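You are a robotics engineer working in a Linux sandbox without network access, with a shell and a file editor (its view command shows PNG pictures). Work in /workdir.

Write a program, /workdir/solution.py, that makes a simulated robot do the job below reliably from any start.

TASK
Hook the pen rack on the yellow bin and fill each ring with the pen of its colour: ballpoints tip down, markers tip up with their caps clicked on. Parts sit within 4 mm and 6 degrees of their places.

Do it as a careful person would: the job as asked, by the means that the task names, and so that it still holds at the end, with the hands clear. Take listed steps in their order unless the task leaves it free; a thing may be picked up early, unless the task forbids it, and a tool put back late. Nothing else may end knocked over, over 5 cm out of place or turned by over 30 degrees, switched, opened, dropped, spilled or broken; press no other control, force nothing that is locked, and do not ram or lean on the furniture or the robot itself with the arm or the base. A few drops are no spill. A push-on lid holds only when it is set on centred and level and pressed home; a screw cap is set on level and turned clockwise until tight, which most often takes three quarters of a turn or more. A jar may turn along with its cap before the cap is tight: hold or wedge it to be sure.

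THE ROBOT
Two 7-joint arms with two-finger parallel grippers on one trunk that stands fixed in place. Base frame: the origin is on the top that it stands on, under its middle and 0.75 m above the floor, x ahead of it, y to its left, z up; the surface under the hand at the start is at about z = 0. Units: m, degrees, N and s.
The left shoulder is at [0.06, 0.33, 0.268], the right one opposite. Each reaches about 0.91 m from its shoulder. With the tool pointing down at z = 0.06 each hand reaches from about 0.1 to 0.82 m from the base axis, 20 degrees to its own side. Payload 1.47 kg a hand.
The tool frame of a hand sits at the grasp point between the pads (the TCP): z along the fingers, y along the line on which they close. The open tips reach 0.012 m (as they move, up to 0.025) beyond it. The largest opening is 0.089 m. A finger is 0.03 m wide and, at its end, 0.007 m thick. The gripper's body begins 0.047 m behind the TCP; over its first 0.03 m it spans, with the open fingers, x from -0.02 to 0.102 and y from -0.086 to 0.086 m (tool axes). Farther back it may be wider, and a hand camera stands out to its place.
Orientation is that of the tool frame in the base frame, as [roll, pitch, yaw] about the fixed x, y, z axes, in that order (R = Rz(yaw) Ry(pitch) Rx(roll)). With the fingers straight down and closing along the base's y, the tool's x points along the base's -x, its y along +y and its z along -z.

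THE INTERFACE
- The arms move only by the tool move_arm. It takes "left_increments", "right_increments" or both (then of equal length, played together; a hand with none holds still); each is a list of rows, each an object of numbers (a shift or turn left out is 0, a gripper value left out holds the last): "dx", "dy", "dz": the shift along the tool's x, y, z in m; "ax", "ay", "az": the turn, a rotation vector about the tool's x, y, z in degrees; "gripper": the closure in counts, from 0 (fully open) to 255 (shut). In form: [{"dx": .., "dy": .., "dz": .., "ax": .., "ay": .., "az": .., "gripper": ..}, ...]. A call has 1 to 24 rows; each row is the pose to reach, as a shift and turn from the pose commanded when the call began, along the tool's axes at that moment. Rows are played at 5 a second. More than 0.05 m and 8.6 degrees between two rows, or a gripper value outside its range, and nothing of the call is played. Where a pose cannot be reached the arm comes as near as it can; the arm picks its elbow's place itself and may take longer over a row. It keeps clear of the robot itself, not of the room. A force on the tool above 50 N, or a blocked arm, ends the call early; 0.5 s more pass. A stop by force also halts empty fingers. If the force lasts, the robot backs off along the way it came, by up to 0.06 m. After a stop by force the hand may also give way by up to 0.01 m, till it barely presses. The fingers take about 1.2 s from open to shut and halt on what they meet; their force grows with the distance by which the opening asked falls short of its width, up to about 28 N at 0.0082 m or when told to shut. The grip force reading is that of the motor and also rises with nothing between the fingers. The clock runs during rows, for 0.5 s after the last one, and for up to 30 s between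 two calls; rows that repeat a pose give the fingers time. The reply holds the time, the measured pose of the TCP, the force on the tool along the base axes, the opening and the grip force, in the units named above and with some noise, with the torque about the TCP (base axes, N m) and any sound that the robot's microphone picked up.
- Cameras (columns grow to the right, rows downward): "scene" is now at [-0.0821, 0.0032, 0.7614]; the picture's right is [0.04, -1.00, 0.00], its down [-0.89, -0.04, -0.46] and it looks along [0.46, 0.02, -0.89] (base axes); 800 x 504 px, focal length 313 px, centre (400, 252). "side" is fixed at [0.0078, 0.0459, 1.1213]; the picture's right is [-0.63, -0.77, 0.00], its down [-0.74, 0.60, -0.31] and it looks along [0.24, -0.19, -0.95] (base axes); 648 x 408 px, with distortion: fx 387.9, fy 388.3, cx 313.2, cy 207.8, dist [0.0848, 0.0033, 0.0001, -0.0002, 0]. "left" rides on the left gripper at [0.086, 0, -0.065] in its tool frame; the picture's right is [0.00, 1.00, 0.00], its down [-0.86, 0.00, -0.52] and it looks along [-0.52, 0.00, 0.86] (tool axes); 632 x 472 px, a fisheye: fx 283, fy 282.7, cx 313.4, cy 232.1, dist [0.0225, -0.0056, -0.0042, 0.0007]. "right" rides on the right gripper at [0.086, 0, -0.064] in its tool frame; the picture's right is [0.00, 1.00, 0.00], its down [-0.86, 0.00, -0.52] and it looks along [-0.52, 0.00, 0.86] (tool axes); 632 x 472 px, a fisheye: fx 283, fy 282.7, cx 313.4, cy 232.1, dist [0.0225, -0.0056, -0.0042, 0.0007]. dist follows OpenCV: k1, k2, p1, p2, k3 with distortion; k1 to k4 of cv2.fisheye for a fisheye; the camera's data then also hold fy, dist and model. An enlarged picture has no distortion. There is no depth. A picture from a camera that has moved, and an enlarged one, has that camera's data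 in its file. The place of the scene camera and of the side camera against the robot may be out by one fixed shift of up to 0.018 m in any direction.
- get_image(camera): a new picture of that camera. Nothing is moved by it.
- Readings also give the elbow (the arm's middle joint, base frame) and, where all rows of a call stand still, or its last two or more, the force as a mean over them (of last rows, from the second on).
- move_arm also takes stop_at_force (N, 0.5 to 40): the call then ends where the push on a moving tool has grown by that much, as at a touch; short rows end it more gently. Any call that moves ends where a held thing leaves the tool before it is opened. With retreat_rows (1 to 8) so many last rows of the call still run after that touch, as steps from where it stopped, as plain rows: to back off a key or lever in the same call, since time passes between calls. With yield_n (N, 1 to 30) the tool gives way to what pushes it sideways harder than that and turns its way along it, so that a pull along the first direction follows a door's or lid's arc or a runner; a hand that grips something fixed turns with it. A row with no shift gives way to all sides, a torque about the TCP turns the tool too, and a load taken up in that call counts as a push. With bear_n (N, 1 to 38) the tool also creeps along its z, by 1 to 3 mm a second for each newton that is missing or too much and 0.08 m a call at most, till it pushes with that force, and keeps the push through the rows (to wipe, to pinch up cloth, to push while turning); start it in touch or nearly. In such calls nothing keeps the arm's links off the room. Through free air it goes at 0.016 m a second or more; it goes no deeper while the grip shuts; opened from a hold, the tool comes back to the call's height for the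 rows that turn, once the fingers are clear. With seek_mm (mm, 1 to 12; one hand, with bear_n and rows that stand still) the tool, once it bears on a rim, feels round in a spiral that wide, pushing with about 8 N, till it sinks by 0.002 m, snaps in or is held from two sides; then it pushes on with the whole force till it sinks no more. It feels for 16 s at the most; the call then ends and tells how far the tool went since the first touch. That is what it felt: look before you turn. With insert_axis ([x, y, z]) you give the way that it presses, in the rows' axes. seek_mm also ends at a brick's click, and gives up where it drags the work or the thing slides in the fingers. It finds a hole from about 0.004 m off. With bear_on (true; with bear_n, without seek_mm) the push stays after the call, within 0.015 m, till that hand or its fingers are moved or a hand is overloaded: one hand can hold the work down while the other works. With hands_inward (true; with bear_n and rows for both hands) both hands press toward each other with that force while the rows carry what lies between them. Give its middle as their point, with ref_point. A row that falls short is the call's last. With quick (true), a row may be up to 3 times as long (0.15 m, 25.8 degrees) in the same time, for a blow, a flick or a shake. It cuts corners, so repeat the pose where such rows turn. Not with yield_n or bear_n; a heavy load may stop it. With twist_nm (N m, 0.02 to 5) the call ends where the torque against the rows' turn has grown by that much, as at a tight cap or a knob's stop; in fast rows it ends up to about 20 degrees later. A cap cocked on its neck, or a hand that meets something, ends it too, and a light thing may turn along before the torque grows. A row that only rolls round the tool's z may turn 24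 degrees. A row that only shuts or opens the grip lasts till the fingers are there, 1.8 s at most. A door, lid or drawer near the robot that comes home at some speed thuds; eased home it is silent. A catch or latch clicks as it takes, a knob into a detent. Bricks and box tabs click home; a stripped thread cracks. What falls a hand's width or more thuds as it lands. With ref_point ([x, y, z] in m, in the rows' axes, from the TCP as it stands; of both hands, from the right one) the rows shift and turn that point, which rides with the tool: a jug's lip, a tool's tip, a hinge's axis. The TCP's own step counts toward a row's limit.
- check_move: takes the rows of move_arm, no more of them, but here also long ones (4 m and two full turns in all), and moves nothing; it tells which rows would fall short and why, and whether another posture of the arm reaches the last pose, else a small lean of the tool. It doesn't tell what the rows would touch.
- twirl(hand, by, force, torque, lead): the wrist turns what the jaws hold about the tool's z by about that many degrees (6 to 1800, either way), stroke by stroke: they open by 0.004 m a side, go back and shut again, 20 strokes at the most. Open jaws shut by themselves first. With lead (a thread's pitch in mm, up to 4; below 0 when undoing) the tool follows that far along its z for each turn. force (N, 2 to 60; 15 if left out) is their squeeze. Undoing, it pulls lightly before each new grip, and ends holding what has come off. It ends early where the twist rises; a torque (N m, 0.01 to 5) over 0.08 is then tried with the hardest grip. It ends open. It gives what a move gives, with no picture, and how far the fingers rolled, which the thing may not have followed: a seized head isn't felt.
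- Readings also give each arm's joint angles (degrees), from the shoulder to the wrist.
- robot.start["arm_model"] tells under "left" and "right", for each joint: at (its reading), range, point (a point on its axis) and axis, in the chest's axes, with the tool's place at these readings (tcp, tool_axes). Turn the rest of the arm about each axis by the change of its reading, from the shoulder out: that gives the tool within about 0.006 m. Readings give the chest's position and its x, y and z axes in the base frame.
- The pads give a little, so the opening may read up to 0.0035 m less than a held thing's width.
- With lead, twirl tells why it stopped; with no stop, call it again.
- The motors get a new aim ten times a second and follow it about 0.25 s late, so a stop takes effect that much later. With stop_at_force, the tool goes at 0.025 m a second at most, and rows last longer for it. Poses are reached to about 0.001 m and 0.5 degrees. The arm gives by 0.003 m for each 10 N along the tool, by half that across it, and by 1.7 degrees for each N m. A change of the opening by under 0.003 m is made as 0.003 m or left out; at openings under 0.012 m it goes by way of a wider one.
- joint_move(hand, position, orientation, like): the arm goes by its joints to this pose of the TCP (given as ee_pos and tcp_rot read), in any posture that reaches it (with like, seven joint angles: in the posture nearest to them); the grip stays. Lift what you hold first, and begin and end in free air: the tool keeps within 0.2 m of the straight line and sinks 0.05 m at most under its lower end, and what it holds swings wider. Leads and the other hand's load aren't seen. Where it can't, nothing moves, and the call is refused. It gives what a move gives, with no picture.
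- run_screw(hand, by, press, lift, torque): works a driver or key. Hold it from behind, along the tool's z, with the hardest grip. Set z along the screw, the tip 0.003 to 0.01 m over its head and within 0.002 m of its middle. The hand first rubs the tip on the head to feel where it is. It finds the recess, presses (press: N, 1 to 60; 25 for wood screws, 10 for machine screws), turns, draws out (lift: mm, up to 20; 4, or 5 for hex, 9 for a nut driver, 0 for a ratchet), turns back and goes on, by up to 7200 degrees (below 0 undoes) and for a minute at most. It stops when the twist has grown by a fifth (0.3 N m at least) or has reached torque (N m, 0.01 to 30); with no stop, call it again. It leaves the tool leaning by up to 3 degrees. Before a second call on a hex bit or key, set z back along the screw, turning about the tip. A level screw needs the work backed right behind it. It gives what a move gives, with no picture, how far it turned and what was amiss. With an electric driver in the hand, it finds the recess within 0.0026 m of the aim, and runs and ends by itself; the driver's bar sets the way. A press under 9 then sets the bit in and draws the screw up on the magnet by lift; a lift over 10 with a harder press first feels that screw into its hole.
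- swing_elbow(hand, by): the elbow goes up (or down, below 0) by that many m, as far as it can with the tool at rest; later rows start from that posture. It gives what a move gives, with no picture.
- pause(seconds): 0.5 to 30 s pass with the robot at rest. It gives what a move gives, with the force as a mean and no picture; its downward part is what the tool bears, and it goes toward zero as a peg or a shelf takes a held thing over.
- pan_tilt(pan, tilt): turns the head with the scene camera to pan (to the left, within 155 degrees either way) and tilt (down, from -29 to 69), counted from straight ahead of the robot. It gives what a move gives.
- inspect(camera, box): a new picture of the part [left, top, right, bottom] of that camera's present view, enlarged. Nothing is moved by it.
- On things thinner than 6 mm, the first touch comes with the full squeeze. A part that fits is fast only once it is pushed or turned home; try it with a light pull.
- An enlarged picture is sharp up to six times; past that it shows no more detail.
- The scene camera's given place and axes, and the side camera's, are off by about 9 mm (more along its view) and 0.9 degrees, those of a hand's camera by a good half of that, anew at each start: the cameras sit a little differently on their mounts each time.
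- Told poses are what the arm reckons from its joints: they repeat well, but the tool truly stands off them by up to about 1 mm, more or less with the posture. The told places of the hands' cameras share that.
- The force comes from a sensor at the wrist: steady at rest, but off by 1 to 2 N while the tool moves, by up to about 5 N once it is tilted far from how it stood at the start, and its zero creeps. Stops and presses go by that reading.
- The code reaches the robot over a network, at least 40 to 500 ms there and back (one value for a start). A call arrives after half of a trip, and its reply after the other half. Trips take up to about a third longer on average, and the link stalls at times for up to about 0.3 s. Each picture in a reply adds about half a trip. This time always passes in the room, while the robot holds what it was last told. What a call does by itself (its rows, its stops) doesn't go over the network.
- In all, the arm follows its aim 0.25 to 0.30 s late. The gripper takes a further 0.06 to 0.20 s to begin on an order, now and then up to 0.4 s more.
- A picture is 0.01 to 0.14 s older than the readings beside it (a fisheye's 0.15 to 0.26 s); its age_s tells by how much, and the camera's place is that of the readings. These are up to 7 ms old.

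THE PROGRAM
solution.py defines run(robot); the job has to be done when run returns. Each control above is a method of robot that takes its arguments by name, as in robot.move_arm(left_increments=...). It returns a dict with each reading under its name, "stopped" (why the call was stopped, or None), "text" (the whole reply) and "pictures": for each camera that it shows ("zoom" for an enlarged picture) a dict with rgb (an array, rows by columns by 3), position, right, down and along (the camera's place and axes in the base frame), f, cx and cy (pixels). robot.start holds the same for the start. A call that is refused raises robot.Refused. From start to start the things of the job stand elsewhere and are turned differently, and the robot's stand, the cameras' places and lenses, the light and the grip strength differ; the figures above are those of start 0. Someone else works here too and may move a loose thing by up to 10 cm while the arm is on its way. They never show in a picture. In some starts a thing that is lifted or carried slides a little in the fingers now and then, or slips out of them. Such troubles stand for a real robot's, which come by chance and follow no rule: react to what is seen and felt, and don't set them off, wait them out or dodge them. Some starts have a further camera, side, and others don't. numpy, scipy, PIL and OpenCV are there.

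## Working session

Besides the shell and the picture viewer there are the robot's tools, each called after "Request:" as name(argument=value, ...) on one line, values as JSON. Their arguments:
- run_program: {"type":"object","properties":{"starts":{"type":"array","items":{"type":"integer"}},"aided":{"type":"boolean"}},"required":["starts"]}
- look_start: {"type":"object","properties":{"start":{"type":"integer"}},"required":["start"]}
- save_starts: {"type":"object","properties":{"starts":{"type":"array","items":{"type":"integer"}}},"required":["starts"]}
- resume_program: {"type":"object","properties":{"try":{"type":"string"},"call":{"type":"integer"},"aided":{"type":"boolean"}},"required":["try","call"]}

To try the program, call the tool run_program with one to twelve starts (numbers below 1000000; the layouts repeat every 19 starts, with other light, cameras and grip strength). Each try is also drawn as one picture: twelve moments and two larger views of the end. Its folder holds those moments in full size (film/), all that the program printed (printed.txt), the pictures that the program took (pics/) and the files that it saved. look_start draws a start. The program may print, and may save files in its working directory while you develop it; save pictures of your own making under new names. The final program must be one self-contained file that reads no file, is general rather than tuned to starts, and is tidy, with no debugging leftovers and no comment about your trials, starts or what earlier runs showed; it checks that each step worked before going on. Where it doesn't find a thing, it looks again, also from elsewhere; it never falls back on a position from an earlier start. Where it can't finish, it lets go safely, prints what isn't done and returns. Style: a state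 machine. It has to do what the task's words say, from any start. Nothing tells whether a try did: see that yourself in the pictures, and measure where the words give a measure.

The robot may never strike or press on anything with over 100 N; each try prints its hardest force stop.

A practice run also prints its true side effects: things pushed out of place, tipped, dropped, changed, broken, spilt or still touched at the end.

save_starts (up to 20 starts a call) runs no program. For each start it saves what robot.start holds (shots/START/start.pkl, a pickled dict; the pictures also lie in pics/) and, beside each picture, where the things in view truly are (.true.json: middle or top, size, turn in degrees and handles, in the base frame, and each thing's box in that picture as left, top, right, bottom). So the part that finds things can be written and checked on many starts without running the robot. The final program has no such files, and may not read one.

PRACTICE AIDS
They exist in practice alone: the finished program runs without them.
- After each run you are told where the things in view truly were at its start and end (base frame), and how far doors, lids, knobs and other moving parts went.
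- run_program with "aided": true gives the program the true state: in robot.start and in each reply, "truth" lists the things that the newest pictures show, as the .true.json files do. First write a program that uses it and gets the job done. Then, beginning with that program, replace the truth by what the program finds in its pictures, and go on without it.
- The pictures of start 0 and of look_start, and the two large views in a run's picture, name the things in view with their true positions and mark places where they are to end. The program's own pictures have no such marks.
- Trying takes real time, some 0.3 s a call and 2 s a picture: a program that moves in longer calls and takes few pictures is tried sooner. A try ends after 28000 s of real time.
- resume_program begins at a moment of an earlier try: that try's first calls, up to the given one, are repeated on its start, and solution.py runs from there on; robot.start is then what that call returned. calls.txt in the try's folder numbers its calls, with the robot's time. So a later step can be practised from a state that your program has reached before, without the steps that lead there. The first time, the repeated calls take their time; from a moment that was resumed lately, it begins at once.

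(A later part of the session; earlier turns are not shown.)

```bash
cd /workdir; cat src/c_body.py src/d_fit.py
```

```text
# ---------------------------------------------------------------- moving the robot

def grip_counts(opening):
    return int(round(np.clip(255 * (1 - opening / FULL_OPENING), 0, 255)))


class Body:
    """The robot's controls, and its latest readings."""

    def __init__(self, robot):
        self.robot = robot
        self.reading = robot.start
        chest = np.array(robot.start["chest position"])
        self.chains = {hand: Chain(robot.start["arm_model"][hand], chest) for hand in HANDS}
        self.aims = {hand: self.pose(hand) for hand in HANDS}
        self.views = dict(robot.start["pictures"])

    def act(self, control, **arguments):
        try:
            reply = getattr(self.robot, control)(**arguments)
        except self.robot.Refused as refusal:
            raise Refusal(f"{control} was refused: {refusal}") from None
        if "left_ee_pos" in reply:
            self.reading = reply
        self.views.update(reply.get("pictures") or {})
        return reply

    def pose(self, hand):
        return pose(self.reading[f"{hand}_ee_pos"], turn("xyz", self.reading[f"{hand}_tcp_rot"]))

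    def posture(self, hand):
        return np.radians(self.reading[f"{hand}_joint angles"])

    def opening(self, hand):
        return self.reading[f"{hand}_gripper_width"]

    def force(self, hand):
        return np.array(self.reading.get(f"{hand}_mean force", self.reading[f"{hand}_contact_force"]))

    def play(self, hand, rows, **options):
        return self.act("move_arm", **{f"{hand}_increments": rows}, **options)

    def glide(self, hand, target, stride=0.03, opening=None, rest=0, **options):
        """Move the tool in a straight line; `rest` rows at the end let it settle."""
        change = inverse(self.aims[hand]) @ target
        shift, twist = change[:3, 3], Rotation.from_matrix(change[:3, :3]).as_rotvec(degrees=True)
        count = min(24 - rest, max(1, math.ceil(np.linalg.norm(shift) / stride), math.ceil(np.linalg.norm(twist) / 7.5)))
        grip = {} if opening is None else {"gripper": grip_counts(opening)}
        rows = [dict(zip(("dx", "dy", "dz", "ax", "ay", "az"), (np.r_[shift, twist] * min(row / count, 1)).tolist()), **grip)
                for row in range(1, count + rest + 1)]
        reply = self.play(hand, rows, **options)
        distance, angle = gap(self.pose(hand), target)
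        self.aims[hand] = target
        if reply["stopped"]:
            self.aims[hand] = shifted(target, self.pose(hand)[:3, 3] - target[:3, 3])
        if angle > 2.5 or distance > 0.004 and not reply["stopped"]:
            self.aims[hand] = self.pose(hand)
        return reply

    def go(self, hand, target, **options):
        """A glide that has to arrive."""
        self.glide(hand, target, **options)
        distance, angle = gap(self.pose(hand), target)
        if distance > 0.004 or angle > 2.5:
            raise Trouble(f"the {hand} hand stopped {distance * 1000:.0f} mm and {angle:.0f} degrees short")

    def rise(self, hand, height, **options):
        self.glide(hand, shifted(self.aims[hand], UP * height), **options)

    def set_opening(self, hand, opening):
        self.play(hand, [{"gripper": grip_counts(opening)}] * 2)
        return self.opening(hand)

    def swing(self, hand, posture):
        """Go by the joints to a nearby posture."""
        target = self.chains[hand].tool(posture[None])[0]
        self.act("joint_move", hand=hand, position=target[:3, 3].tolist(), like=np.degrees(posture).tolist(),
                 orientation=Rotation.from_matrix(target[:3, :3]).as_euler("xyz", degrees=True).tolist())
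        self.aims[hand] = target
        if gap(self.pose(hand), target)[0] > 0.02:
            self.aims[hand] = self.pose(hand)
            raise Trouble(f"the {hand} arm was stopped on its way")


# ---------------------------------------------------------------- planning round the things in the room

Box = namedtuple("Box", "frame half rounding")
Plan = namedtuple("Plan", "cost hand choice posture")
NO_BALLS = np.zeros((0, 4))
CLUTTER_HEIGHT = 0.06
UNSEEN_HEIGHT = 0.27
TALL_MARGIN = 0.02
TRAVEL_MARGIN = 0.012


def solids_of(thing, place):
    return [Box(place @ pose(np.add(low, high) / 2), np.subtract(high, low) / 2, thing.rounding) for low, high in thing.boxes]


def distance_to_box(points, solid):
    beyond = np.abs((points - solid.frame[:3, 3]) @ solid.frame[:3, :3]) - solid.half
    return np.linalg.norm(np.maximum(beyond, 0), axis=-1) + np.minimum(beyond.max(axis=-1), 0) - solid.rounding


def least_gap(middles, radii, others, other_radii):
    squares = (middles ** 2).sum(-1)[..., :, None] + (others ** 2).sum(-1)[..., None, :] - 2 * middles @ np.swapaxes(others, -1, -2)
    return (np.sqrt(np.maximum(squares, 0)) - radii[:, None] - other_radii).min(axis=(-1, -2))


class Planner:
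    """Finds postures and paths that keep clear of the table, the known things and the robot itself."""

    def __init__(self, body):
        self.body = body
        self.solids = []
        self.seen_around = None
        self.tall = None
        self.load = NO_BALLS
        self.parked = {}
        self.random = np.random.default_rng(0)

    def carried(self, hand):
        return np.vstack([gripper_balls(self.body.opening(hand)), self.load])

    def room_clearance(self, middles, radii):
        clear = np.where(middles[..., 2] < radii - 0.0005, 0, 1.0)
        for solid in self.solids:
            clear = np.minimum(clear, distance_to_box(middles, solid))
        if self.tall is not None:
            aside = self.tall.query(middles[..., :2], distance_upper_bound=0.2)[0]
            clear = np.minimum(clear, np.hypot(aside, np.maximum(0, middles[..., 2] - UNSEEN_HEIGHT)) - TALL_MARGIN)
        return clear - radii

    def room_for(self, paths, tool_balls):
        """The least room that each path (a list of the tool's poses) leaves to balls that ride on the tool."""
        paths = np.asarray(paths)
        middles = np.einsum("kmab,sb->kmsa", paths[..., :3, :3], tool_balls[:, :3]) + paths[:, :, None, :3, 3]
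        return self.room_clearance(middles, tool_balls[:, 3]).min(axis=(1, 2))

    def clutter_height(self, middles):
        """How high unlisted things may reach: low where the table has been looked over, high elsewhere."""
        if self.seen_around is None:
            return UNSEEN_HEIGHT
        distance = np.linalg.norm(middles[..., :2] - self.seen_around[:2], axis=-1)
        return np.interp(distance, (0.5, 0.65), (CLUTTER_HEIGHT, UNSEEN_HEIGHT))

    def clearance(self, hand, postures, tool_balls, other_posture=None, travelling=False):
        """The least room left to the tool by the things, to the arm by the things, and to both by the robot."""
        chain, other = self.body.chains[hand], HANDS[hand == "left"]
        middles, radii = chain.balls(postures, tool_balls)
        link = np.r_[chain.ball_link, np.full(len(tool_balls), 7)]
        room = self.room_clearance(middles, radii)
        over_clutter = np.minimum(room, middles[..., 2] - radii - self.clutter_height(middles))
        tool = (over_clutter if travelling else room)[:, link == 7].min(axis=1)
        arm = over_clutter[:, (link >= 3) & (link < 7)].min(axis=1)
        other_posture = self.body.posture(other) if other_posture is None else other_posture
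        others, other_radii = self.body.chains[other].balls(other_posture[None], np.array(PALM_BALLS + [(0, 0, -0.01, 0.06)]))
        fixed = np.vstack([np.c_[others[0], other_radii], MAST_BALLS])
        own = least_gap(middles[:, link > 1], radii[link > 1], fixed[:, :3], fixed[:, 3])
        for inner, outer in ((link <= 1, link >= 4), (link == 2, link >= 5), (link == 3, link >= 6), (link == 4, link == 7)):
            own = np.minimum(own, least_gap(middles[:, inner], radii[inner], middles[:, outer], radii[outer]))
        return tool, arm, own

    def seeds(self, hand, count):
        chain = self.body.chains[hand]
        seeds = self.random.uniform(chain.low, chain.high, (count, 7))
        seeds[:, 1], seeds[:, 3] = self.random.uniform(-0.7, 1.2, count), self.random.uniform(1.0, 2.8, count)
        seeds[:, [0, 2, 4]] *= 0.7
        return seeds

    def plans(self, hand, choices, tool_balls, tries=24):
        """The best posture to begin each choice in. A choice is a list of poses that the tool glides through;
        the first is in free air. Choices that can't be done are left out."""
        chain, now = self.body.chains[hand], self.body.posture(hand)
        choices = np.asarray(choices)
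        which = np.repeat(np.flatnonzero(self.room_for(choices, tool_balls) > 0), tries)
        postures = self.seeds(hand, len(which))
        postures[::tries] = now
        first, cost = None, np.zeros(len(which))
        for step in range(choices.shape[1]):
            if not len(which):
                return []
            before = postures
            postures, good = chain.solve(choices[which, step], before)
            first = postures if step == 0 else first
            good &= (step == 0) | (np.abs(postures - before).max(axis=1) < 0.9)
            which, postures, first, cost = which[good], postures[good], first[good], cost[good]
            tool, arm, own = self.clearance(hand, postures, tool_balls, self.parked.get(HANDS[hand == "left"]))
            cost = cost + (chain.awkwardness(postures) + 2 * np.maximum(0, 1 - own / 0.05) ** 2 + np.maximum(0, 1 - arm / 0.08) ** 2
                           + np.maximum(0, 1 - tool / 0.02) ** 2 * 0.3) * 3 / choices.shape[1]
            good = (arm > 0.015) & (own > 0.008)
            which, postures, first, cost = which[good], postures[good], first[good], cost[good]
        elbows = np.einsum("nab,b->na", chain.links(first)[:, 3], np.r_[chain.points[3], 1])
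        cost = cost + 0.06 * np.abs(first - now).sum(axis=1) + 2 * (0.57 - elbows[:, 2])
        best = {}
        for index in np.argsort(cost):
            best.setdefault(which[index], Plan(cost[index], hand, int(which[index]), first[index]))
        return list(best.values())

    def is_clear(self, hand, start, end):
        """Whether the straight way between two postures is free. Where an end is tight, the way may be as tight near it."""
        share = np.linspace(0, 1, max(4, int(np.abs(end - start).max() / 0.04)))
        tool, arm, own = self.clearance(hand, start + share[:, None] * (end - start), self.carried(hand), travelling=True)
        for room, wanted in ((tool, TRAVEL_MARGIN), (arm, 0.025), (own, 0.015)):
            allowed = np.minimum(wanted, np.minimum(room[0] + 0.15 * share, room[-1] + 0.15 * (1 - share)) - 0.003)
            if (room < allowed).any():
                return False
        return True

    def way(self, hand, goal):
        """Postures that lead to the goal: the shortest free chain among random ones between here and there."""
        chain, start = self.body.chains[hand], self.body.posture(hand)
        if self.is_clear(hand, start, goal):
            return [goal]
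        shares = self.random.uniform(-0.3, 1.3, (1500, 1)).clip(0, 1)
        vias = (start + shares * (goal - start) + self.random.normal(0, 1, (1500, 7)) * self.random.uniform(0.1, 0.8, (1500, 1))).clip(chain.low, chain.high)
        tool, arm, own = self.clearance(hand, vias, self.carried(hand), travelling=True)
        vias = vias[(tool > 0.03) & (arm > 0.04) & (own > 0.025) & (chain.tool(vias)[:, 2, 3] < 0.65) & (chain.awkwardness(vias) < 1.5)]
        stops = np.vstack([start, goal, vias[:250]])
        lengths = np.linalg.norm((stops[:, None] - stops) * [1, 1, 1, 1, 0.7, 0.7, 0.3], axis=2)
        lengths, free = lengths + 0.15 * lengths ** 2 + 0.6, set()
        for _ in range(500):
            toward = dijkstra(lengths, indices=1, return_predecessors=True)[1]
            route = [0]
            while toward[route[-1]] >= 0:
                route.append(toward[route[-1]])
            if route[-1] != 1:
                break
            for leg in zip(route, route[1:]):
                if leg not in free and not self.is_clear(hand, *stops[list(leg)]):
                    lengths[leg] = lengths[leg[::-1]] = np.inf
                    break
                free.add(leg)
            else:
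                return list(stops[route[1:]])
        raise Trouble(f"no free way for the {hand} arm")

    def follow(self, hand, end, longest=1.3):
        """Swing straight to a posture, in stretches short enough for the arm to take them on and to keep to them."""
        start = self.body.posture(hand)
        for posture in np.linspace(start, end, 1 + math.ceil(np.abs(end - start)[:6].max() / longest + 1e-6))[1:]:
            try:
                self.body.swing(hand, posture)
                trace("swing", hand, np.round(np.degrees(self.body.posture(hand) - posture)), self.body.reading["time"])
            except Refusal:
                trace("refused", np.round(np.degrees(self.body.posture(hand))), np.round(np.degrees(posture)))
                if longest < 0.2:
                    raise
                self.follow(hand, posture, longest / 3)

    def travel(self, hand, goal):
        """Swing to the goal by a free way; where the arm strays from it, plan again."""
        for _ in range(4):
            for end in self.way(hand, goal):
                self.follow(hand, end)
                if np.abs(self.body.posture(hand) - end).max() > 0.35:
                    break
            if np.all(np.less(gap(self.body.pose(hand), self.body.chains[hand].tool(goal[None])[0]), (0.01, 3))):
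                return
        raise Trouble(f"the {hand} arm did not take the planned posture")


# ---------------------------------------------------------------- pictures, and fitting outlines to them

GAMMA = 2.1


class Picture:
    """A picture with its camera's pose (axes right, down, along) and the balls that may hide things in it."""

    def __init__(self, data, frame=None, blinds=NO_BALLS):
        self.data = data
        axes = Rotation.from_matrix(np.column_stack([data["right"], data["down"], data["along"]])).as_matrix()
        self.frame = pose(data["position"], axes) if frame is None else frame
        self.eye = self.frame[:3, 3]
        self.blinds = blinds[np.linalg.norm(blinds[:, :3] - self.eye, axis=1) > blinds[:, 3] + 0.02]
        self.light = cv2.GaussianBlur((data["rgb"].astype(np.float32) / 255) ** GAMMA, (0, 0), 0.6)
        self.size = np.array(self.light.shape[1::-1])
        self.focal, self.centre = np.array([data["f"], data.get("fy", data["f"])]), np.array([data["cx"], data["cy"]])
        if data.get("model") == "fisheye":
            self.angles = np.linspace(0, 1.08, 600)
            self.radii = self.angles * np.polyval([*data["dist"][::-1], 1], self.angles ** 2)
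        else:
            self.angles = np.linspace(0, 1.2, 1200)
            self.radii = np.tan(self.angles)

    def behind(self, balls):
        """The same picture, knowing that these balls hide things too."""
        picture = copy.copy(self)
        picture.blinds = np.vstack([self.blinds, balls])
        return picture

    def project(self, points):
        local = (points - self.eye) @ self.frame[:3, :3]
        off_axis = np.hypot(local[..., 0], local[..., 1]) + 1e-9
        radii = np.interp(np.arctan2(off_axis, local[..., 2]), self.angles, self.radii, right=9.0)
        return self.centre + self.focal * local[..., :2] * (radii / off_axis)[..., None]

    def rays(self, pixels):
        flat = (pixels - self.centre) / self.focal
        radii = np.linalg.norm(flat, axis=-1, keepdims=True) + 1e-9
        angles = np.interp(radii, self.radii, self.angles)
        return np.concatenate([flat / radii * np.sin(angles), np.cos(angles)], axis=-1) @ self.frame[:3, :3].T

    def frames(self, points):
        pixels = self.project(points)
        return ((pixels > 2) & (pixels < self.size - 3)).all(axis=-1)

    def shows(self, points):
        distances = np.linalg.norm(points - self.eye, axis=-1, keepdims=True)
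        toward = self.blinds[:, :3] - self.eye
        along = (points - self.eye) @ toward.T / distances
        hidden = (along > 0) & (along < distances) & ((toward ** 2).sum(axis=1) - along ** 2 < self.blinds[:, 3] ** 2)
        return self.frames(points) & ~hidden.any(axis=-1)

    def sample(self, points):
        """Colours, in proportion to the light, at a two-dimensional array of points."""
        return cv2.remap(self.light, self.project(points).astype(np.float32), None, cv2.INTER_LINEAR, borderMode=cv2.BORDER_REPLICATE)

    def log_colours(self, points):
        return np.log(255 * self.sample(points) ** (1 / GAMMA) + 15)


def units(vectors):
    return vectors / (np.linalg.norm(vectors, axis=-1, keepdims=True) + 1e-12)


def strokes(segments, spacing):
    """Points along straight segments, each followed by the segment's direction."""
    rows = []
    for start, end in np.asarray(segments, float):
        count = max(2, round(np.linalg.norm(end - start) / spacing))
        rows += [np.r_[start + (end - start) * (step + 0.5) / count, unit(end - start)] for step in range(count)]
    return np.array(rows)


def best_step(strength, slopes, middle, spread, random):
    """The step that puts most outline points on strong edges, by a narrowing random search."""
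    mean, rows = np.zeros(len(spread)), np.arange(len(strength))
    for _ in range(12):
        steps = random.multivariate_normal(mean, spread, 500)
        columns = np.clip(np.rint(steps @ slopes.T).astype(int) + strength.shape[1] // 2, 0, strength.shape[1] - 1)
        scores = strength[rows, columns].mean(axis=1) - 0.002 * ((steps + middle) ** 2).sum(axis=1)
        elite = steps[np.argsort(-scores)[:40]]
        mean, spread = elite.mean(axis=0), 0.75 * np.atleast_2d(np.cov(elite.T)) + 0.25 * spread
    return mean


def fit(pictures, outline, frame, doubts, reach, pivot=np.eye(4), sharpness=0.0003):
    """Move `frame` so that the thing's outline lies on the pictures' edges, looking `reach` far for them.

    `outline(eye)` gives points and their directions along the edges, in the thing's frame. `doubts` tells how far off
    the three shifts and three turns (degrees) of its `pivot` may be. Gives the pose and the share of the outline found."""
    scale = np.r_[doubts[:3], np.radians(doubts[3:])]
    free, random = np.flatnonzero(scale), np.random.default_rng(0)
    moved, found = np.zeros(len(free)), 0.0
    for blur in np.geomspace(max(reach / 8, sharpness), sharpness, 5):
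        strength, slopes = [], []
        for picture in pictures:
            eye = carry(inverse(frame), picture.eye)
            points, along = np.hsplit(outline(eye), 2)
            seen = picture.shows(carry(frame, points))
            points, across = points[seen], units(np.cross(along, points - eye))[seen]
            if len(points):
                pitch = np.maximum(blur, 0.8 * np.linalg.norm(points - eye, axis=1, keepdims=True) / picture.focal[0]) / 5
                colours = picture.sample(carry(frame, points[:, None] + np.arange(-60, 61)[:, None] * (pitch * across)[:, None]))
                colours /= colours[:, 40:81].mean(axis=1, keepdims=True) + 0.01
                change = np.linalg.norm(gaussian_filter1d(colours, 3, axis=1, order=1), axis=2) * 7.5
                strength.append(gaussian_filter1d(change / (change + 0.6), 3, axis=1))
                points, across = carry(inverse(pivot), points), across @ pivot[:3, :3]
                slopes.append((np.c_[across, np.cross(points, across)] * scale)[:, free] / pitch)
        if sum(map(len, strength)) < 12:
            return frame, 0.0
        strength, slopes = np.vstack(strength), np.vstack(slopes)
        strength -= np.median(strength, axis=1, keepdims=True)
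        spread = np.linalg.inv(np.eye(len(free)) + slopes.T @ slopes / len(slopes) / 25 ** 2)
        step = best_step(strength, slopes, moved, spread, random)
        moved += step
        change = np.zeros(6)
        change[free] = step * scale[free]
        frame = frame @ pivot @ pose(change[:3], Rotation.from_rotvec(change[3:]).as_matrix()) @ inverse(pivot)
        columns = np.clip(np.rint(slopes @ step).astype(int) + 60, 0, 120)
        found = np.mean(strength[np.arange(len(columns)), columns] > 0.1)
    return frame, found
```

```bash
cd /workdir; cat src/e_eyes.py src/f_things.py src/g_table.py
```

```text
# ---------------------------------------------------------------- the cameras

# Outline of an open finger as its hand's camera sees it, in tool axes (mm).
FINGER_EDGES = np.array([[(15.8, 46.9, 10.8), (15.9, 50.4, 10.8)], [(16.1, 51.5, 9.0), (16.3, 51.3, -3.0)],
                         [(8.3, 58.3, -13.3), (8.3, 58.3, -24.3)], [(10.0, 44.4, 11.6), (-10.0, 44.4, 11.6)],
                         [(-14.5, 44.4, 8.0), (-14.5, 44.4, -20.0)], [(13.5, 60.6, -35.7), (9.6, 64.2, -35.1)]]) / 1000


class Eyes:
    """Takes pictures, and knows where the hands' cameras really sit."""

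    def __init__(self, body):
        self.body = body
        self.mounts = {hand: CAMERA_MOUNT for hand in HANDS}

    def calibrate(self, hand, data):
        """Find the camera's place on the hand from where it sees the open fingers."""
        fingers = strokes(np.vstack([FINGER_EDGES, FINGER_EDGES * [1, -1, 1]]), 0.001)
        tool, found = fit([Picture(data, CAMERA_MOUNT)], lambda eye: fingers, np.eye(4), (0.004, 0.004, 0.007, 0.35, 0.35, 0.35), 0.015)
        if found > 0.75:
            self.mounts[hand] = inverse(tool) @ CAMERA_MOUNT
        return found > 0.75

    def blinds(self):
        balls = [MAST_BALLS]
        for hand, chain in self.body.chains.items():
            middles, radii = chain.balls(self.body.posture(hand)[None], np.zeros((0, 4)))
            balls += [np.c_[middles[0], radii], carry_balls(self.body.pose(hand), gripper_balls(self.body.opening(hand)))]
        return np.vstack(balls)

    def look(self, camera, around=None):
        """A new picture; with `around`, enlarged to the part that shows these points."""
        frame = None
        if camera in HANDS:
            self.body.act("pause", seconds=0.5)
            frame = self.body.pose(camera) @ self.mounts[camera]
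        if around is None:
            return Picture(self.body.act("get_image", camera=camera)["pictures"][camera], frame, self.blinds())
        whole = Picture(self.body.views[camera], frame)
        pixels = whole.project(around)
        low = np.clip(pixels.min(axis=0) - 12, 0, whole.size - 60)
        high = np.clip(pixels.max(axis=0) + 12, low + 60, whole.size)
        return Picture(self.body.act("inspect", camera=camera, box=[int(edge) for edge in (*low, *high)])["pictures"]["zoom"], frame, self.blinds())


# ---------------------------------------------------------------- the things of the job

# Each paint's hue, and the saturations from which it begins to count and counts in full.
HUES = {"red": (2, 0.35, 0.7), "orange": (33, 0.3, 0.6), "yellow": (55, 0.6, 1.0), "green": (112, 0.15, 0.3),
        "teal": (180, 0.42, 0.65), "blue": (-140, 0.25, 0.5), "purple": (-89, 0.15, 0.35)}
PAINTS = [*HUES, "white", "black"]

# How a thing looks when it rests on the table. `rest` is its pose in a level frame on the table. `wanted` and
# `unwanted` are groups of (point in that frame, paint); the first wanted point is the one that is searched for.
Pattern = namedtuple("Pattern", "rest wanted unwanted")


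def circle(middle, radius, count):
    return np.array([np.r_[middle + radius * heading(angle), heading(angle + 90)] for angle in np.arange(count) * 360 / count])


def polyline(corners, spacing):
    return strokes(list(zip(corners, corners[1:])), spacing)


class Bin:
    """Origin on the table under its middle, x toward its low front."""
    name = "bin"
    middle = np.array([0, 0, 0.055])
    rounding = 0
    rims = [[(0.1198, -0.076, 0.0555), (0.1198, 0.076, 0.0555)], [(0.115, 0.0805, 0.06), (0.085, 0.0805, 0.1085), (-0.1, 0.0805, 0.1085)],
            [(-0.119, 0.076, 0.1085), (-0.119, -0.076, 0.1085)], [(-0.1, -0.0805, 0.1085), (0.085, -0.0805, 0.1085), (0.115, -0.0805, 0.06)]]
    foot = [(0.088, -0.075, 0), (0.088, 0.075, 0), (-0.102, 0.075, 0), (-0.102, -0.075, 0), (0.088, -0.075, 0)]
    boxes = [((-0.119, -0.08, 0.09), (-0.098, 0.08, 0.11)), ((-0.103, -0.076, 0), (-0.098, 0.076, 0.09)), ((0.088, -0.079, 0), (0.118, 0.079, 0.056)),
             ((-0.103, -0.075, 0), (0.105, -0.07, 0.09)), ((-0.103, 0.07, 0), (0.105, 0.075, 0.09)),
             ((-0.103, -0.081, 0.09), (0.092, -0.07, 0.11)), ((-0.103, 0.07, 0.09), (0.092, 0.081, 0.11))]

    def __init__(self):
        self.walls = [(polyline(rim, 0.003), polyline(self.foot[side:side + 2], 0.003)) for side, rim in enumerate(self.rims)]
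        rim = np.vstack([rim[::7, :3] for rim, _ in self.walls])
        inside = [((0.03, 0, 0.1), "yellow")] + [(point * [0.93, 0.88, 1], "yellow") for point in rim]
        self.patterns = [Pattern(np.eye(4), [inside], [[(point * [1.1, 1.15, 1], "yellow") for point in rim]])]

    def outline(self, eye):
        """Of each wall, the rim or the foot: whichever stands out against the table."""
        return np.vstack([foot if np.cross(foot[0, 3:], rim[len(rim) // 2, :3] - foot[0, :3]) @ (eye - foot[0, :3]) > 0 else rim
                          for rim, foot in self.walls])


class Rack:
    """Origin on its plate under the middle of its tab, x toward the ballpoints' row."""
    name = "rack"
    middle = np.array([-0.0095, 0, 0])
    rounding = 0
    width = 0.0075
    height = 0.046
    depth = 0.042
    seat = pose([-0.0555, 0, 0.114])
    holes = {colour: np.array([row, (place - 1.5) * 0.035, 0.0]) for row, colours in
             ((-0.0303, "black orange purple teal"), (0.0303, "red white blue clear")) for place, colour in enumerate(colours.split())}
    boxes = [((-0.068, -0.083, -0.046), (0.049, 0.083, 0.0)), ((-0.004, -0.023, 0), (0.004, 0.023, 0.03))]
    surround = np.array(list(itertools.product((-0.055, 0.052), (-0.078, 0.078), (0,))))
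    balls = np.array([(x, y, -0.028, 0.02) for x in (-0.045, -0.01, 0.025) for y in (-0.058, -0.02, 0.02, 0.058)]
                     + [(x, y, -0.004, 0.015) for x in np.linspace(-0.06, 0.041, 6) for y in np.linspace(-0.075, 0.075, 8)])

    def __init__(self):
        radii = {colour: (0.0096, 0.016) if hole[0] < 0 else (0.0065, 0.0128) for colour, hole in self.holes.items()}
        self.edges = np.vstack([circle(self.holes[colour], radius, 24) for colour in radii for radius in radii[colour]])
        self.rings = {colour: [(point, colour) for point in circle(self.holes[colour], np.mean(radii[colour]), 6)[:, :3]] for colour in radii}
        self.patterns = [self.resting(UP * height) for height in (self.height, self.seat[2, 3])]

    def resting(self, top):
        """The rings' paints have to be there, and not between the rows."""
        wanted = [[(point + top, paint) for colour in colours.split() for point, paint in self.rings[colour]]
                  for colours in ("red orange", "teal blue purple", "black white")]
        return Pattern(pose(top), wanted, [[(self.holes[colour] * [0, 1, 0] + top, colour) for colour in ("red", "teal", "orange", "blue")]])

    def outline(self, eye):
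        return self.edges


class Round:
    """A pen or a cap. Origin at the end that goes down, x along it.

    `profile` lists (place, radius) along it, `stripes` (end, paint) and `clip` is a line beside it, all in mm."""

    def __init__(self, name, profile, stripes, clip=None):
        self.name, self.profile = name, np.array(profile) / 1000
        self.length, self.radius = self.profile[-1, 0], self.profile[:, 1].max()
        self.middle = np.array([self.length / 2, 0, 0])
        self.width = 2 * self.radius_at(self.length / 2)
        self.marks = np.array([0] + [end for end, _ in stripes]) / 1000
        self.stripes = [[((place, 0, 0), paint) for place in np.linspace(start + 0.004, end - 0.004, max(2, round((end - start) / 0.01)))]
                        for start, end, (_, paint) in zip(self.marks, self.marks[1:], stripes) if paint]
        self.boxes, self.rounding = [((0.003, 0, 0), (self.length - 0.003, 0, 0))], self.radius + 0.0005
        places = np.linspace(self.radius, self.length - self.radius, math.ceil(self.length / self.radius / 1.3))
        self.balls = np.array([(place, 0, 0, self.radius) for place in places])
        self.surround = np.array(list(itertools.product((-0.008, self.length + 0.008), *[(-self.radius - 0.003, self.radius + 0.003)] * 2)))
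        lines = [[(*one, 0), (*other, 0)] for one, other in zip(self.profile, self.profile[1:]) if other[0] - one[0] > 0.003]
        self.sides = strokes(lines + ([] if clip is None else [np.array(clip) / 1000]), 0.002)
        self.patterns = [self.resting(pose(UP * self.radius), 0.007)]

    def radius_at(self, place):
        return np.interp(place, *self.profile.T)

    def resting(self, rest, beyond):
        """Its stripes' paints have to be there, and to stop at both flanks and both ends."""
        wanted = [[(carry(rest, point), paint) for point, paint in stripe] for stripe in self.stripes]
        unwanted = [[(point + [0, side * (self.radius + 0.007), 0], paint) for stripe in wanted for point, paint in stripe] for side in (-1, 1)]
        unwanted.append([(carry(rest, (place, 0, 0)) + [way * steps * beyond, 0, 0], stripe[0][1]) for steps in (1, 1.5, 2)
                         for place, way, stripe in ((0, -1, wanted[0]), (self.length, 1, wanted[-1]))])
        wanted.sort(key=lambda stripe: (stripe[0][1] == "white" and self.name != "white", -len(stripe)))
        return Pattern(rest, wanted, unwanted)

    def outline(self, eye):
        distance = np.linalg.norm(eye[1:])
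        toward = np.r_[0, eye[1:]] / distance
        aside = np.cross([1, 0, 0], toward)
        edges = []
        for side in (-aside, aside):
            radii = self.sides[:, 1:2]
            points = self.sides[:, :1] * [1, 0, 0] + radii * side / np.sqrt(np.maximum(0.1, 1 - (radii / distance) ** 2))
            edges.append(np.c_[points, self.sides[:, 3:4] * [1, 0, 0] + self.sides[:, 4:5] * side])
        for mark in self.marks:
            end_on = (mark == 0 and eye[0] < 0) or (mark == self.marks[-1] and eye[0] > self.length)
            facing, angles = -toward if end_on else toward, np.linspace(-0.9, 0.9, 9)[:, None]
            points = [mark, 0, 0] + self.radius_at(mark) * (np.cos(angles) * facing + np.sin(angles) * aside)
            edges.append(np.c_[points, np.cos(angles) * aside - np.sin(angles) * facing])
        return np.vstack(edges)


def make_things():
    barrel = [(0, 7.0), (2, 7.5), (18, 7.5), (18.1, 8.5), (102, 8.5)]
    capped = barrel + [(102.1, 8.75), (136, 8.75), (144, 7.5)]
    bare = barrel + [(102.1, 6.5), (118, 6.5), (128, 3.5), (128.1, 2.4), (136, 1.2)]
    slim = [(0, 1.3), (16, 4.5), (16.1, 5.2), (50, 5.2), (50.1, 4.75), (130, 4.75), (130.1, 2.75), (139, 2.75)]
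    clip = [(88, 8, 0), (124, 8, 0)]
    things = [Rack(),
              Round("black", capped, [(19, "black"), (62, "white"), (144, "black")]),
              Round("teal", capped, [(82, "teal"), (102, "white"), (144, "teal")]),
              *[Round(colour, bare, [(82, colour), (128, "white")]) for colour in ("orange", "purple")],
              *[Round(f"{colour} cap", [(0, 8.75), (34, 8.75), (42, 7.5)], [(42, colour)]) for colour in ("orange", "purple")],
              Round("red", slim, [(66, "red"), (88, "white"), (139, "red")], clip),
              Round("white", slim, [(130, "white"), (139, "green")], clip),
              Round("blue", slim, [(66, "blue"), (88, "white"), (139, "blue")], clip),
              Round("clear", slim, [(16, None), (50, "black"), (139, "white")], clip)]
    for cap in things[5:7]:
        cap.patterns.insert(0, cap.resting(pose([0, 0, 0], turn("y", -90)), 0.014))
    return {thing.name: thing for thing in [Bin(), *things]}


# ---------------------------------------------------------------- finding things by their paint

CELL = 0.002
MAP_CORNER = np.array([-0.4, -1.0, 0.006])
MAP_SIZE = (700, 1000)
Sighting = namedtuple("Sighting", "worth match grain pose")


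def ramp(values, low, high):
    return np.clip((values - low) / (high - low), 0, 1)


def paints_in(colours, lighter):
    """How much of each paint there is in logarithmic colours that are so much lighter than what lies around them."""
    red, green, blue = np.moveaxis(colours, -1, 0)
    warm, leafy = red - (green + blue) / 2, (green - blue) * 0.866
    hues, saturation = np.degrees(np.arctan2(leafy, warm)), np.hypot(warm, leafy)
    shares = [ramp(saturation, weak, strong) * ramp(np.abs(wrap(hues - hue)), 17, 11) for hue, weak, strong in HUES.values()]
    return np.array(shares + [ramp(lighter, 0.03, 0.25) * ramp(saturation, 0.5, 0.3), ramp(lighter, -0.2, -0.5) * ramp(saturation, 0.5, 0.3)])


def paint_share(picture, place, marks):
    """How much of their hues a picture shows at those marks (point on a thing, paint) that are in sight."""
    points = carry(place, [point for point, _ in marks])
    shares = paints_in(picture.log_colours(points[None]), np.zeros((1, len(marks))))[[PAINTS.index(paint) for _, paint in marks], 0, range(len(marks))]
    counted = picture.shows(points) & [paint in HUES for _, paint in marks]
    return shares[counted].sum() / max(3, counted.sum())


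class PaintMap:
    """The paints that a picture shows, laid out on the table."""

    def __init__(self, picture):
        self.picture, self.eye = picture, picture.eye
        points = MAP_CORNER + CELL * np.moveaxis(np.mgrid[:MAP_SIZE[0], :MAP_SIZE[1], :1][..., 0], 0, -1)
        colours = picture.log_colours(points)
        light = colours.mean(axis=2)
        around = cv2.medianBlur(((light - 2.5) * 80).clip(0, 255).astype(np.uint8), 31) / np.float32(80) + 2.5
        shown = np.kron(picture.shows(points[2::5, 2::5]), np.ones((5, 5), bool)) & picture.frames(points)
        shown[[0, -1]], shown[:, [0, -1]] = False, False
        self.paints = paints_in(colours, light - around) * shown

    def grain(self, point):
        """The length on the table that one pixel covers there."""
        return ((point - self.eye) ** 2).sum(axis=-1) / self.eye[2] / self.picture.focal[0]

    def stretch(self, heights):
        """How much farther from the camera a point at this height appears on the map."""
        return (self.eye[2] - MAP_CORNER[2]) / np.maximum(0.01, self.eye[2] - heights)

    def share(self, places, ways, group):
        """How much of a group's paints is there, for patterns at these places and ways (complex numbers)."""
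        points = np.array([point for point, _ in group], np.float32)
        seen = (places[:, None] + ways[:, None] * (points[:, 0] + 1j * points[:, 1]) - complex(*self.eye[:2])) * self.stretch(points[:, 2])
        cells = (seen + complex(*(self.eye - MAP_CORNER)[:2])) / CELL + (0.5 + 0.5j)
        rows, columns = cells.real.astype(np.int32).clip(0, MAP_SIZE[0] - 1), cells.imag.astype(np.int32).clip(0, MAP_SIZE[1] - 1)
        return self.paints[[PAINTS.index(paint) for _, paint in group], rows, columns].mean(axis=1)

    def matches(self, pattern):
        """Places, ways and matches at which the pattern fits at all."""
        first, paint = pattern.wanted[0][0]
        cells = np.argwhere(self.paints[PAINTS.index(paint)] > 0.5)
        cells = cells[np.random.default_rng(0).permutation(len(cells))[:6000]]
        firsts = (self.eye[:2] + (MAP_CORNER[:2] + cells * CELL - self.eye[:2]) / self.stretch(first[2])) @ [1, 1j]
        ways = np.tile(np.exp(1j * np.radians(np.arange(0, 360, 4))), len(cells)).astype(np.complex64)
        places = (np.repeat(firsts, 90) - ways * complex(*first[:2])).astype(np.complex64)
        promising = self.share(places, ways, pattern.wanted[0][::math.ceil(len(pattern.wanted[0]) / 5)]) > 0.45
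        places, ways = places[promising], ways[promising]
        matches = np.ones(len(places))
        for group in pattern.wanted:
            matches *= ((self.share(places, ways, group) + 0.1) / 1.1) ** (1 / len(pattern.wanted))
            places, ways, matches = (values[matches > 0.4] for values in (places, ways, matches))
        return places, ways, matches - np.max([self.share(places, ways, group) for group in pattern.unwanted], axis=0)

    def search(self, thing):
        """Where the thing may rest: the best few matches of its patterns, each worth less if seen from afar."""
        sightings = []
        for pattern in thing.patterns:
            places, ways, matches = self.matches(pattern)
            middles = places + ways * complex(*carry(pattern.rest, thing.middle)[:2])
            for _ in range(3):
                if matches.max(initial=0) < 0.35:
                    break
                best = matches.argmax()
                found = level_pose(places[best].real, places[best].imag, 0, np.angle(ways[best], deg=True)) @ pattern.rest
                grain = self.grain(carry(found, thing.middle))
                sightings.append(Sighting(matches[best] * (1.1 - min(0.9, 80 * grain)), matches[best], grain, found))
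                matches[np.abs(middles - middles[best]) < 0.04] = 0
        return sorted(sightings, key=lambda sighting: -sighting.worth)


# ---------------------------------------------------------------- what is known of the table

SPOTS = np.moveaxis(np.mgrid[-0.2:0.9:0.05, -0.9:0.95:0.05, :1][..., 0], 0, -1)


def tall_points(pictures):
    """Points on things that stand above the clutter, found where the rays to a feature in two pictures meet."""
    features, points = [], [np.zeros((0, 3))]
    for picture in pictures:
        keys, traits = cv2.SIFT_create(3000, contrastThreshold=0.012).detectAndCompute(cv2.cvtColor(picture.data["rgb"], cv2.COLOR_RGB2GRAY), None)
        if len(keys) > 10:
            features.append((picture, picture.rays(np.array([key.pt for key in keys])), units(np.sqrt(traits))))
    for (one, rays, traits), (other, other_rays, other_traits) in itertools.combinations(features, 2):
        base, likeness = other.eye - one.eye, traits @ other_traits.T
        likeness[np.abs(units(np.cross(rays, base)) @ other_rays.T) > 0.012] = 0
        best = likeness.argmax(axis=1)
        runner_up, first = np.partition(likeness, -2, axis=1)[:, -2:].T
        across = np.cross(rays, other_rays[best])
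        parallax = np.linalg.norm(across, axis=1) + 1e-9
        lengths = (np.cross(base, other_rays[best]) * across).sum(axis=1) / parallax ** 2
        met = one.eye + rays * lengths[:, None]
        good = (likeness.argmax(axis=0)[best] == np.arange(len(best))) & (first > 0.88) & (1 - first < 0.55 * (1 - runner_up))
        good &= (parallax > 0.06) & (lengths > 0.15) & (met[:, 2] > CLUTTER_HEIGHT) & (met[:, 2] < UNSEEN_HEIGHT + 0.03)
        points.append(met[good][one.shows(met[good]) & other.shows(met[good])])
    points = np.unique(np.round(np.vstack(points) / 0.01), axis=0) * 0.01
    return points[(np.linalg.norm(points[:, None] - points, axis=2) < 0.04).sum(axis=1) > 4]


def lies_on(points, thing, place, margin):
    return np.min([distance_to_box(points, solid) for solid in solids_of(thing, place)], axis=0) < margin


class Table:
    """Where the pictures have shown things to rest, and which parts of the table they have not shown well."""

    def __init__(self, things):
        self.things = things
        self.sightings = {name: [] for name in things}
        self.doubted = {name: [] for name in things}
        self.unseen = np.ones(SPOTS.shape[:2])

    def middle(self, name, sighting):
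        return carry(sighting.pose, self.things[name].middle)

    def note(self, picture, names):
        """Search a picture for things; older sightings that it should have confirmed count less. Gives the new ones."""
        paint_map = PaintMap(picture)
        self.unseen[picture.shows(SPOTS) & (paint_map.grain(SPOTS) < 0.0025)] *= 0.3
        fresh = {name: paint_map.search(self.things[name]) for name in names}
        for name in names:
            for index, old in enumerate(self.sightings[name]):
                middle = self.middle(name, old)
                if picture.shows(middle[None])[0] and paint_map.grain(middle) < old.grain:
                    self.sightings[name][index] = old._replace(worth=old.worth * 0.7)
            self.sightings[name] += fresh[name]
        return fresh

    def doubts(self, name, sighting):
        return sum(np.linalg.norm(point - self.middle(name, sighting)) < 0.04 for point in self.doubted[name])

    def worth(self, name, sighting):
        return sighting.worth * 0.6 ** self.doubts(name, sighting)

    def best(self, name, least):
        sightings = [sighting for sighting in self.sightings[name] if self.worth(name, sighting) >= least]
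        return max(sightings, key=lambda sighting: self.worth(name, sighting), default=None)

    def doubt(self, name, sighting):
        self.doubted[name].append(self.middle(name, sighting))

    def vacate(self, thing, place):
        """Drop the thing's sightings. Whatever else was seen in its place was a mistake."""
        for name, sightings in self.sightings.items():
            self.sightings[name] = [sighting for sighting in sightings
                                    if name != thing.name and not lies_on(self.middle(name, sighting), thing, place, 0.015)]

    def confirm(self, thing, place):
        self.vacate(thing, place)
        self.sightings[thing.name], self.doubted[thing.name] = [Sighting(1.0, 1.0, 0.001, place)], []

    def forget(self, name):
        self.sightings[name], self.doubted[name] = [], []
        self.unseen[:] = 1

    def next_to_see(self, focus):
        """The spot near the focus that has been seen least."""
        need = gaussian_filter(self.unseen, 1.5) * self.unseen * np.exp(-(np.linalg.norm(SPOTS - focus * [1, 1, 0], axis=2) / 0.4) ** 2)
        spot = SPOTS[np.unravel_index(need.argmax(), need.shape)]
        self.unseen[np.linalg.norm(SPOTS - spot, axis=2) < 0.12] *= 0.3
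        return spot
```

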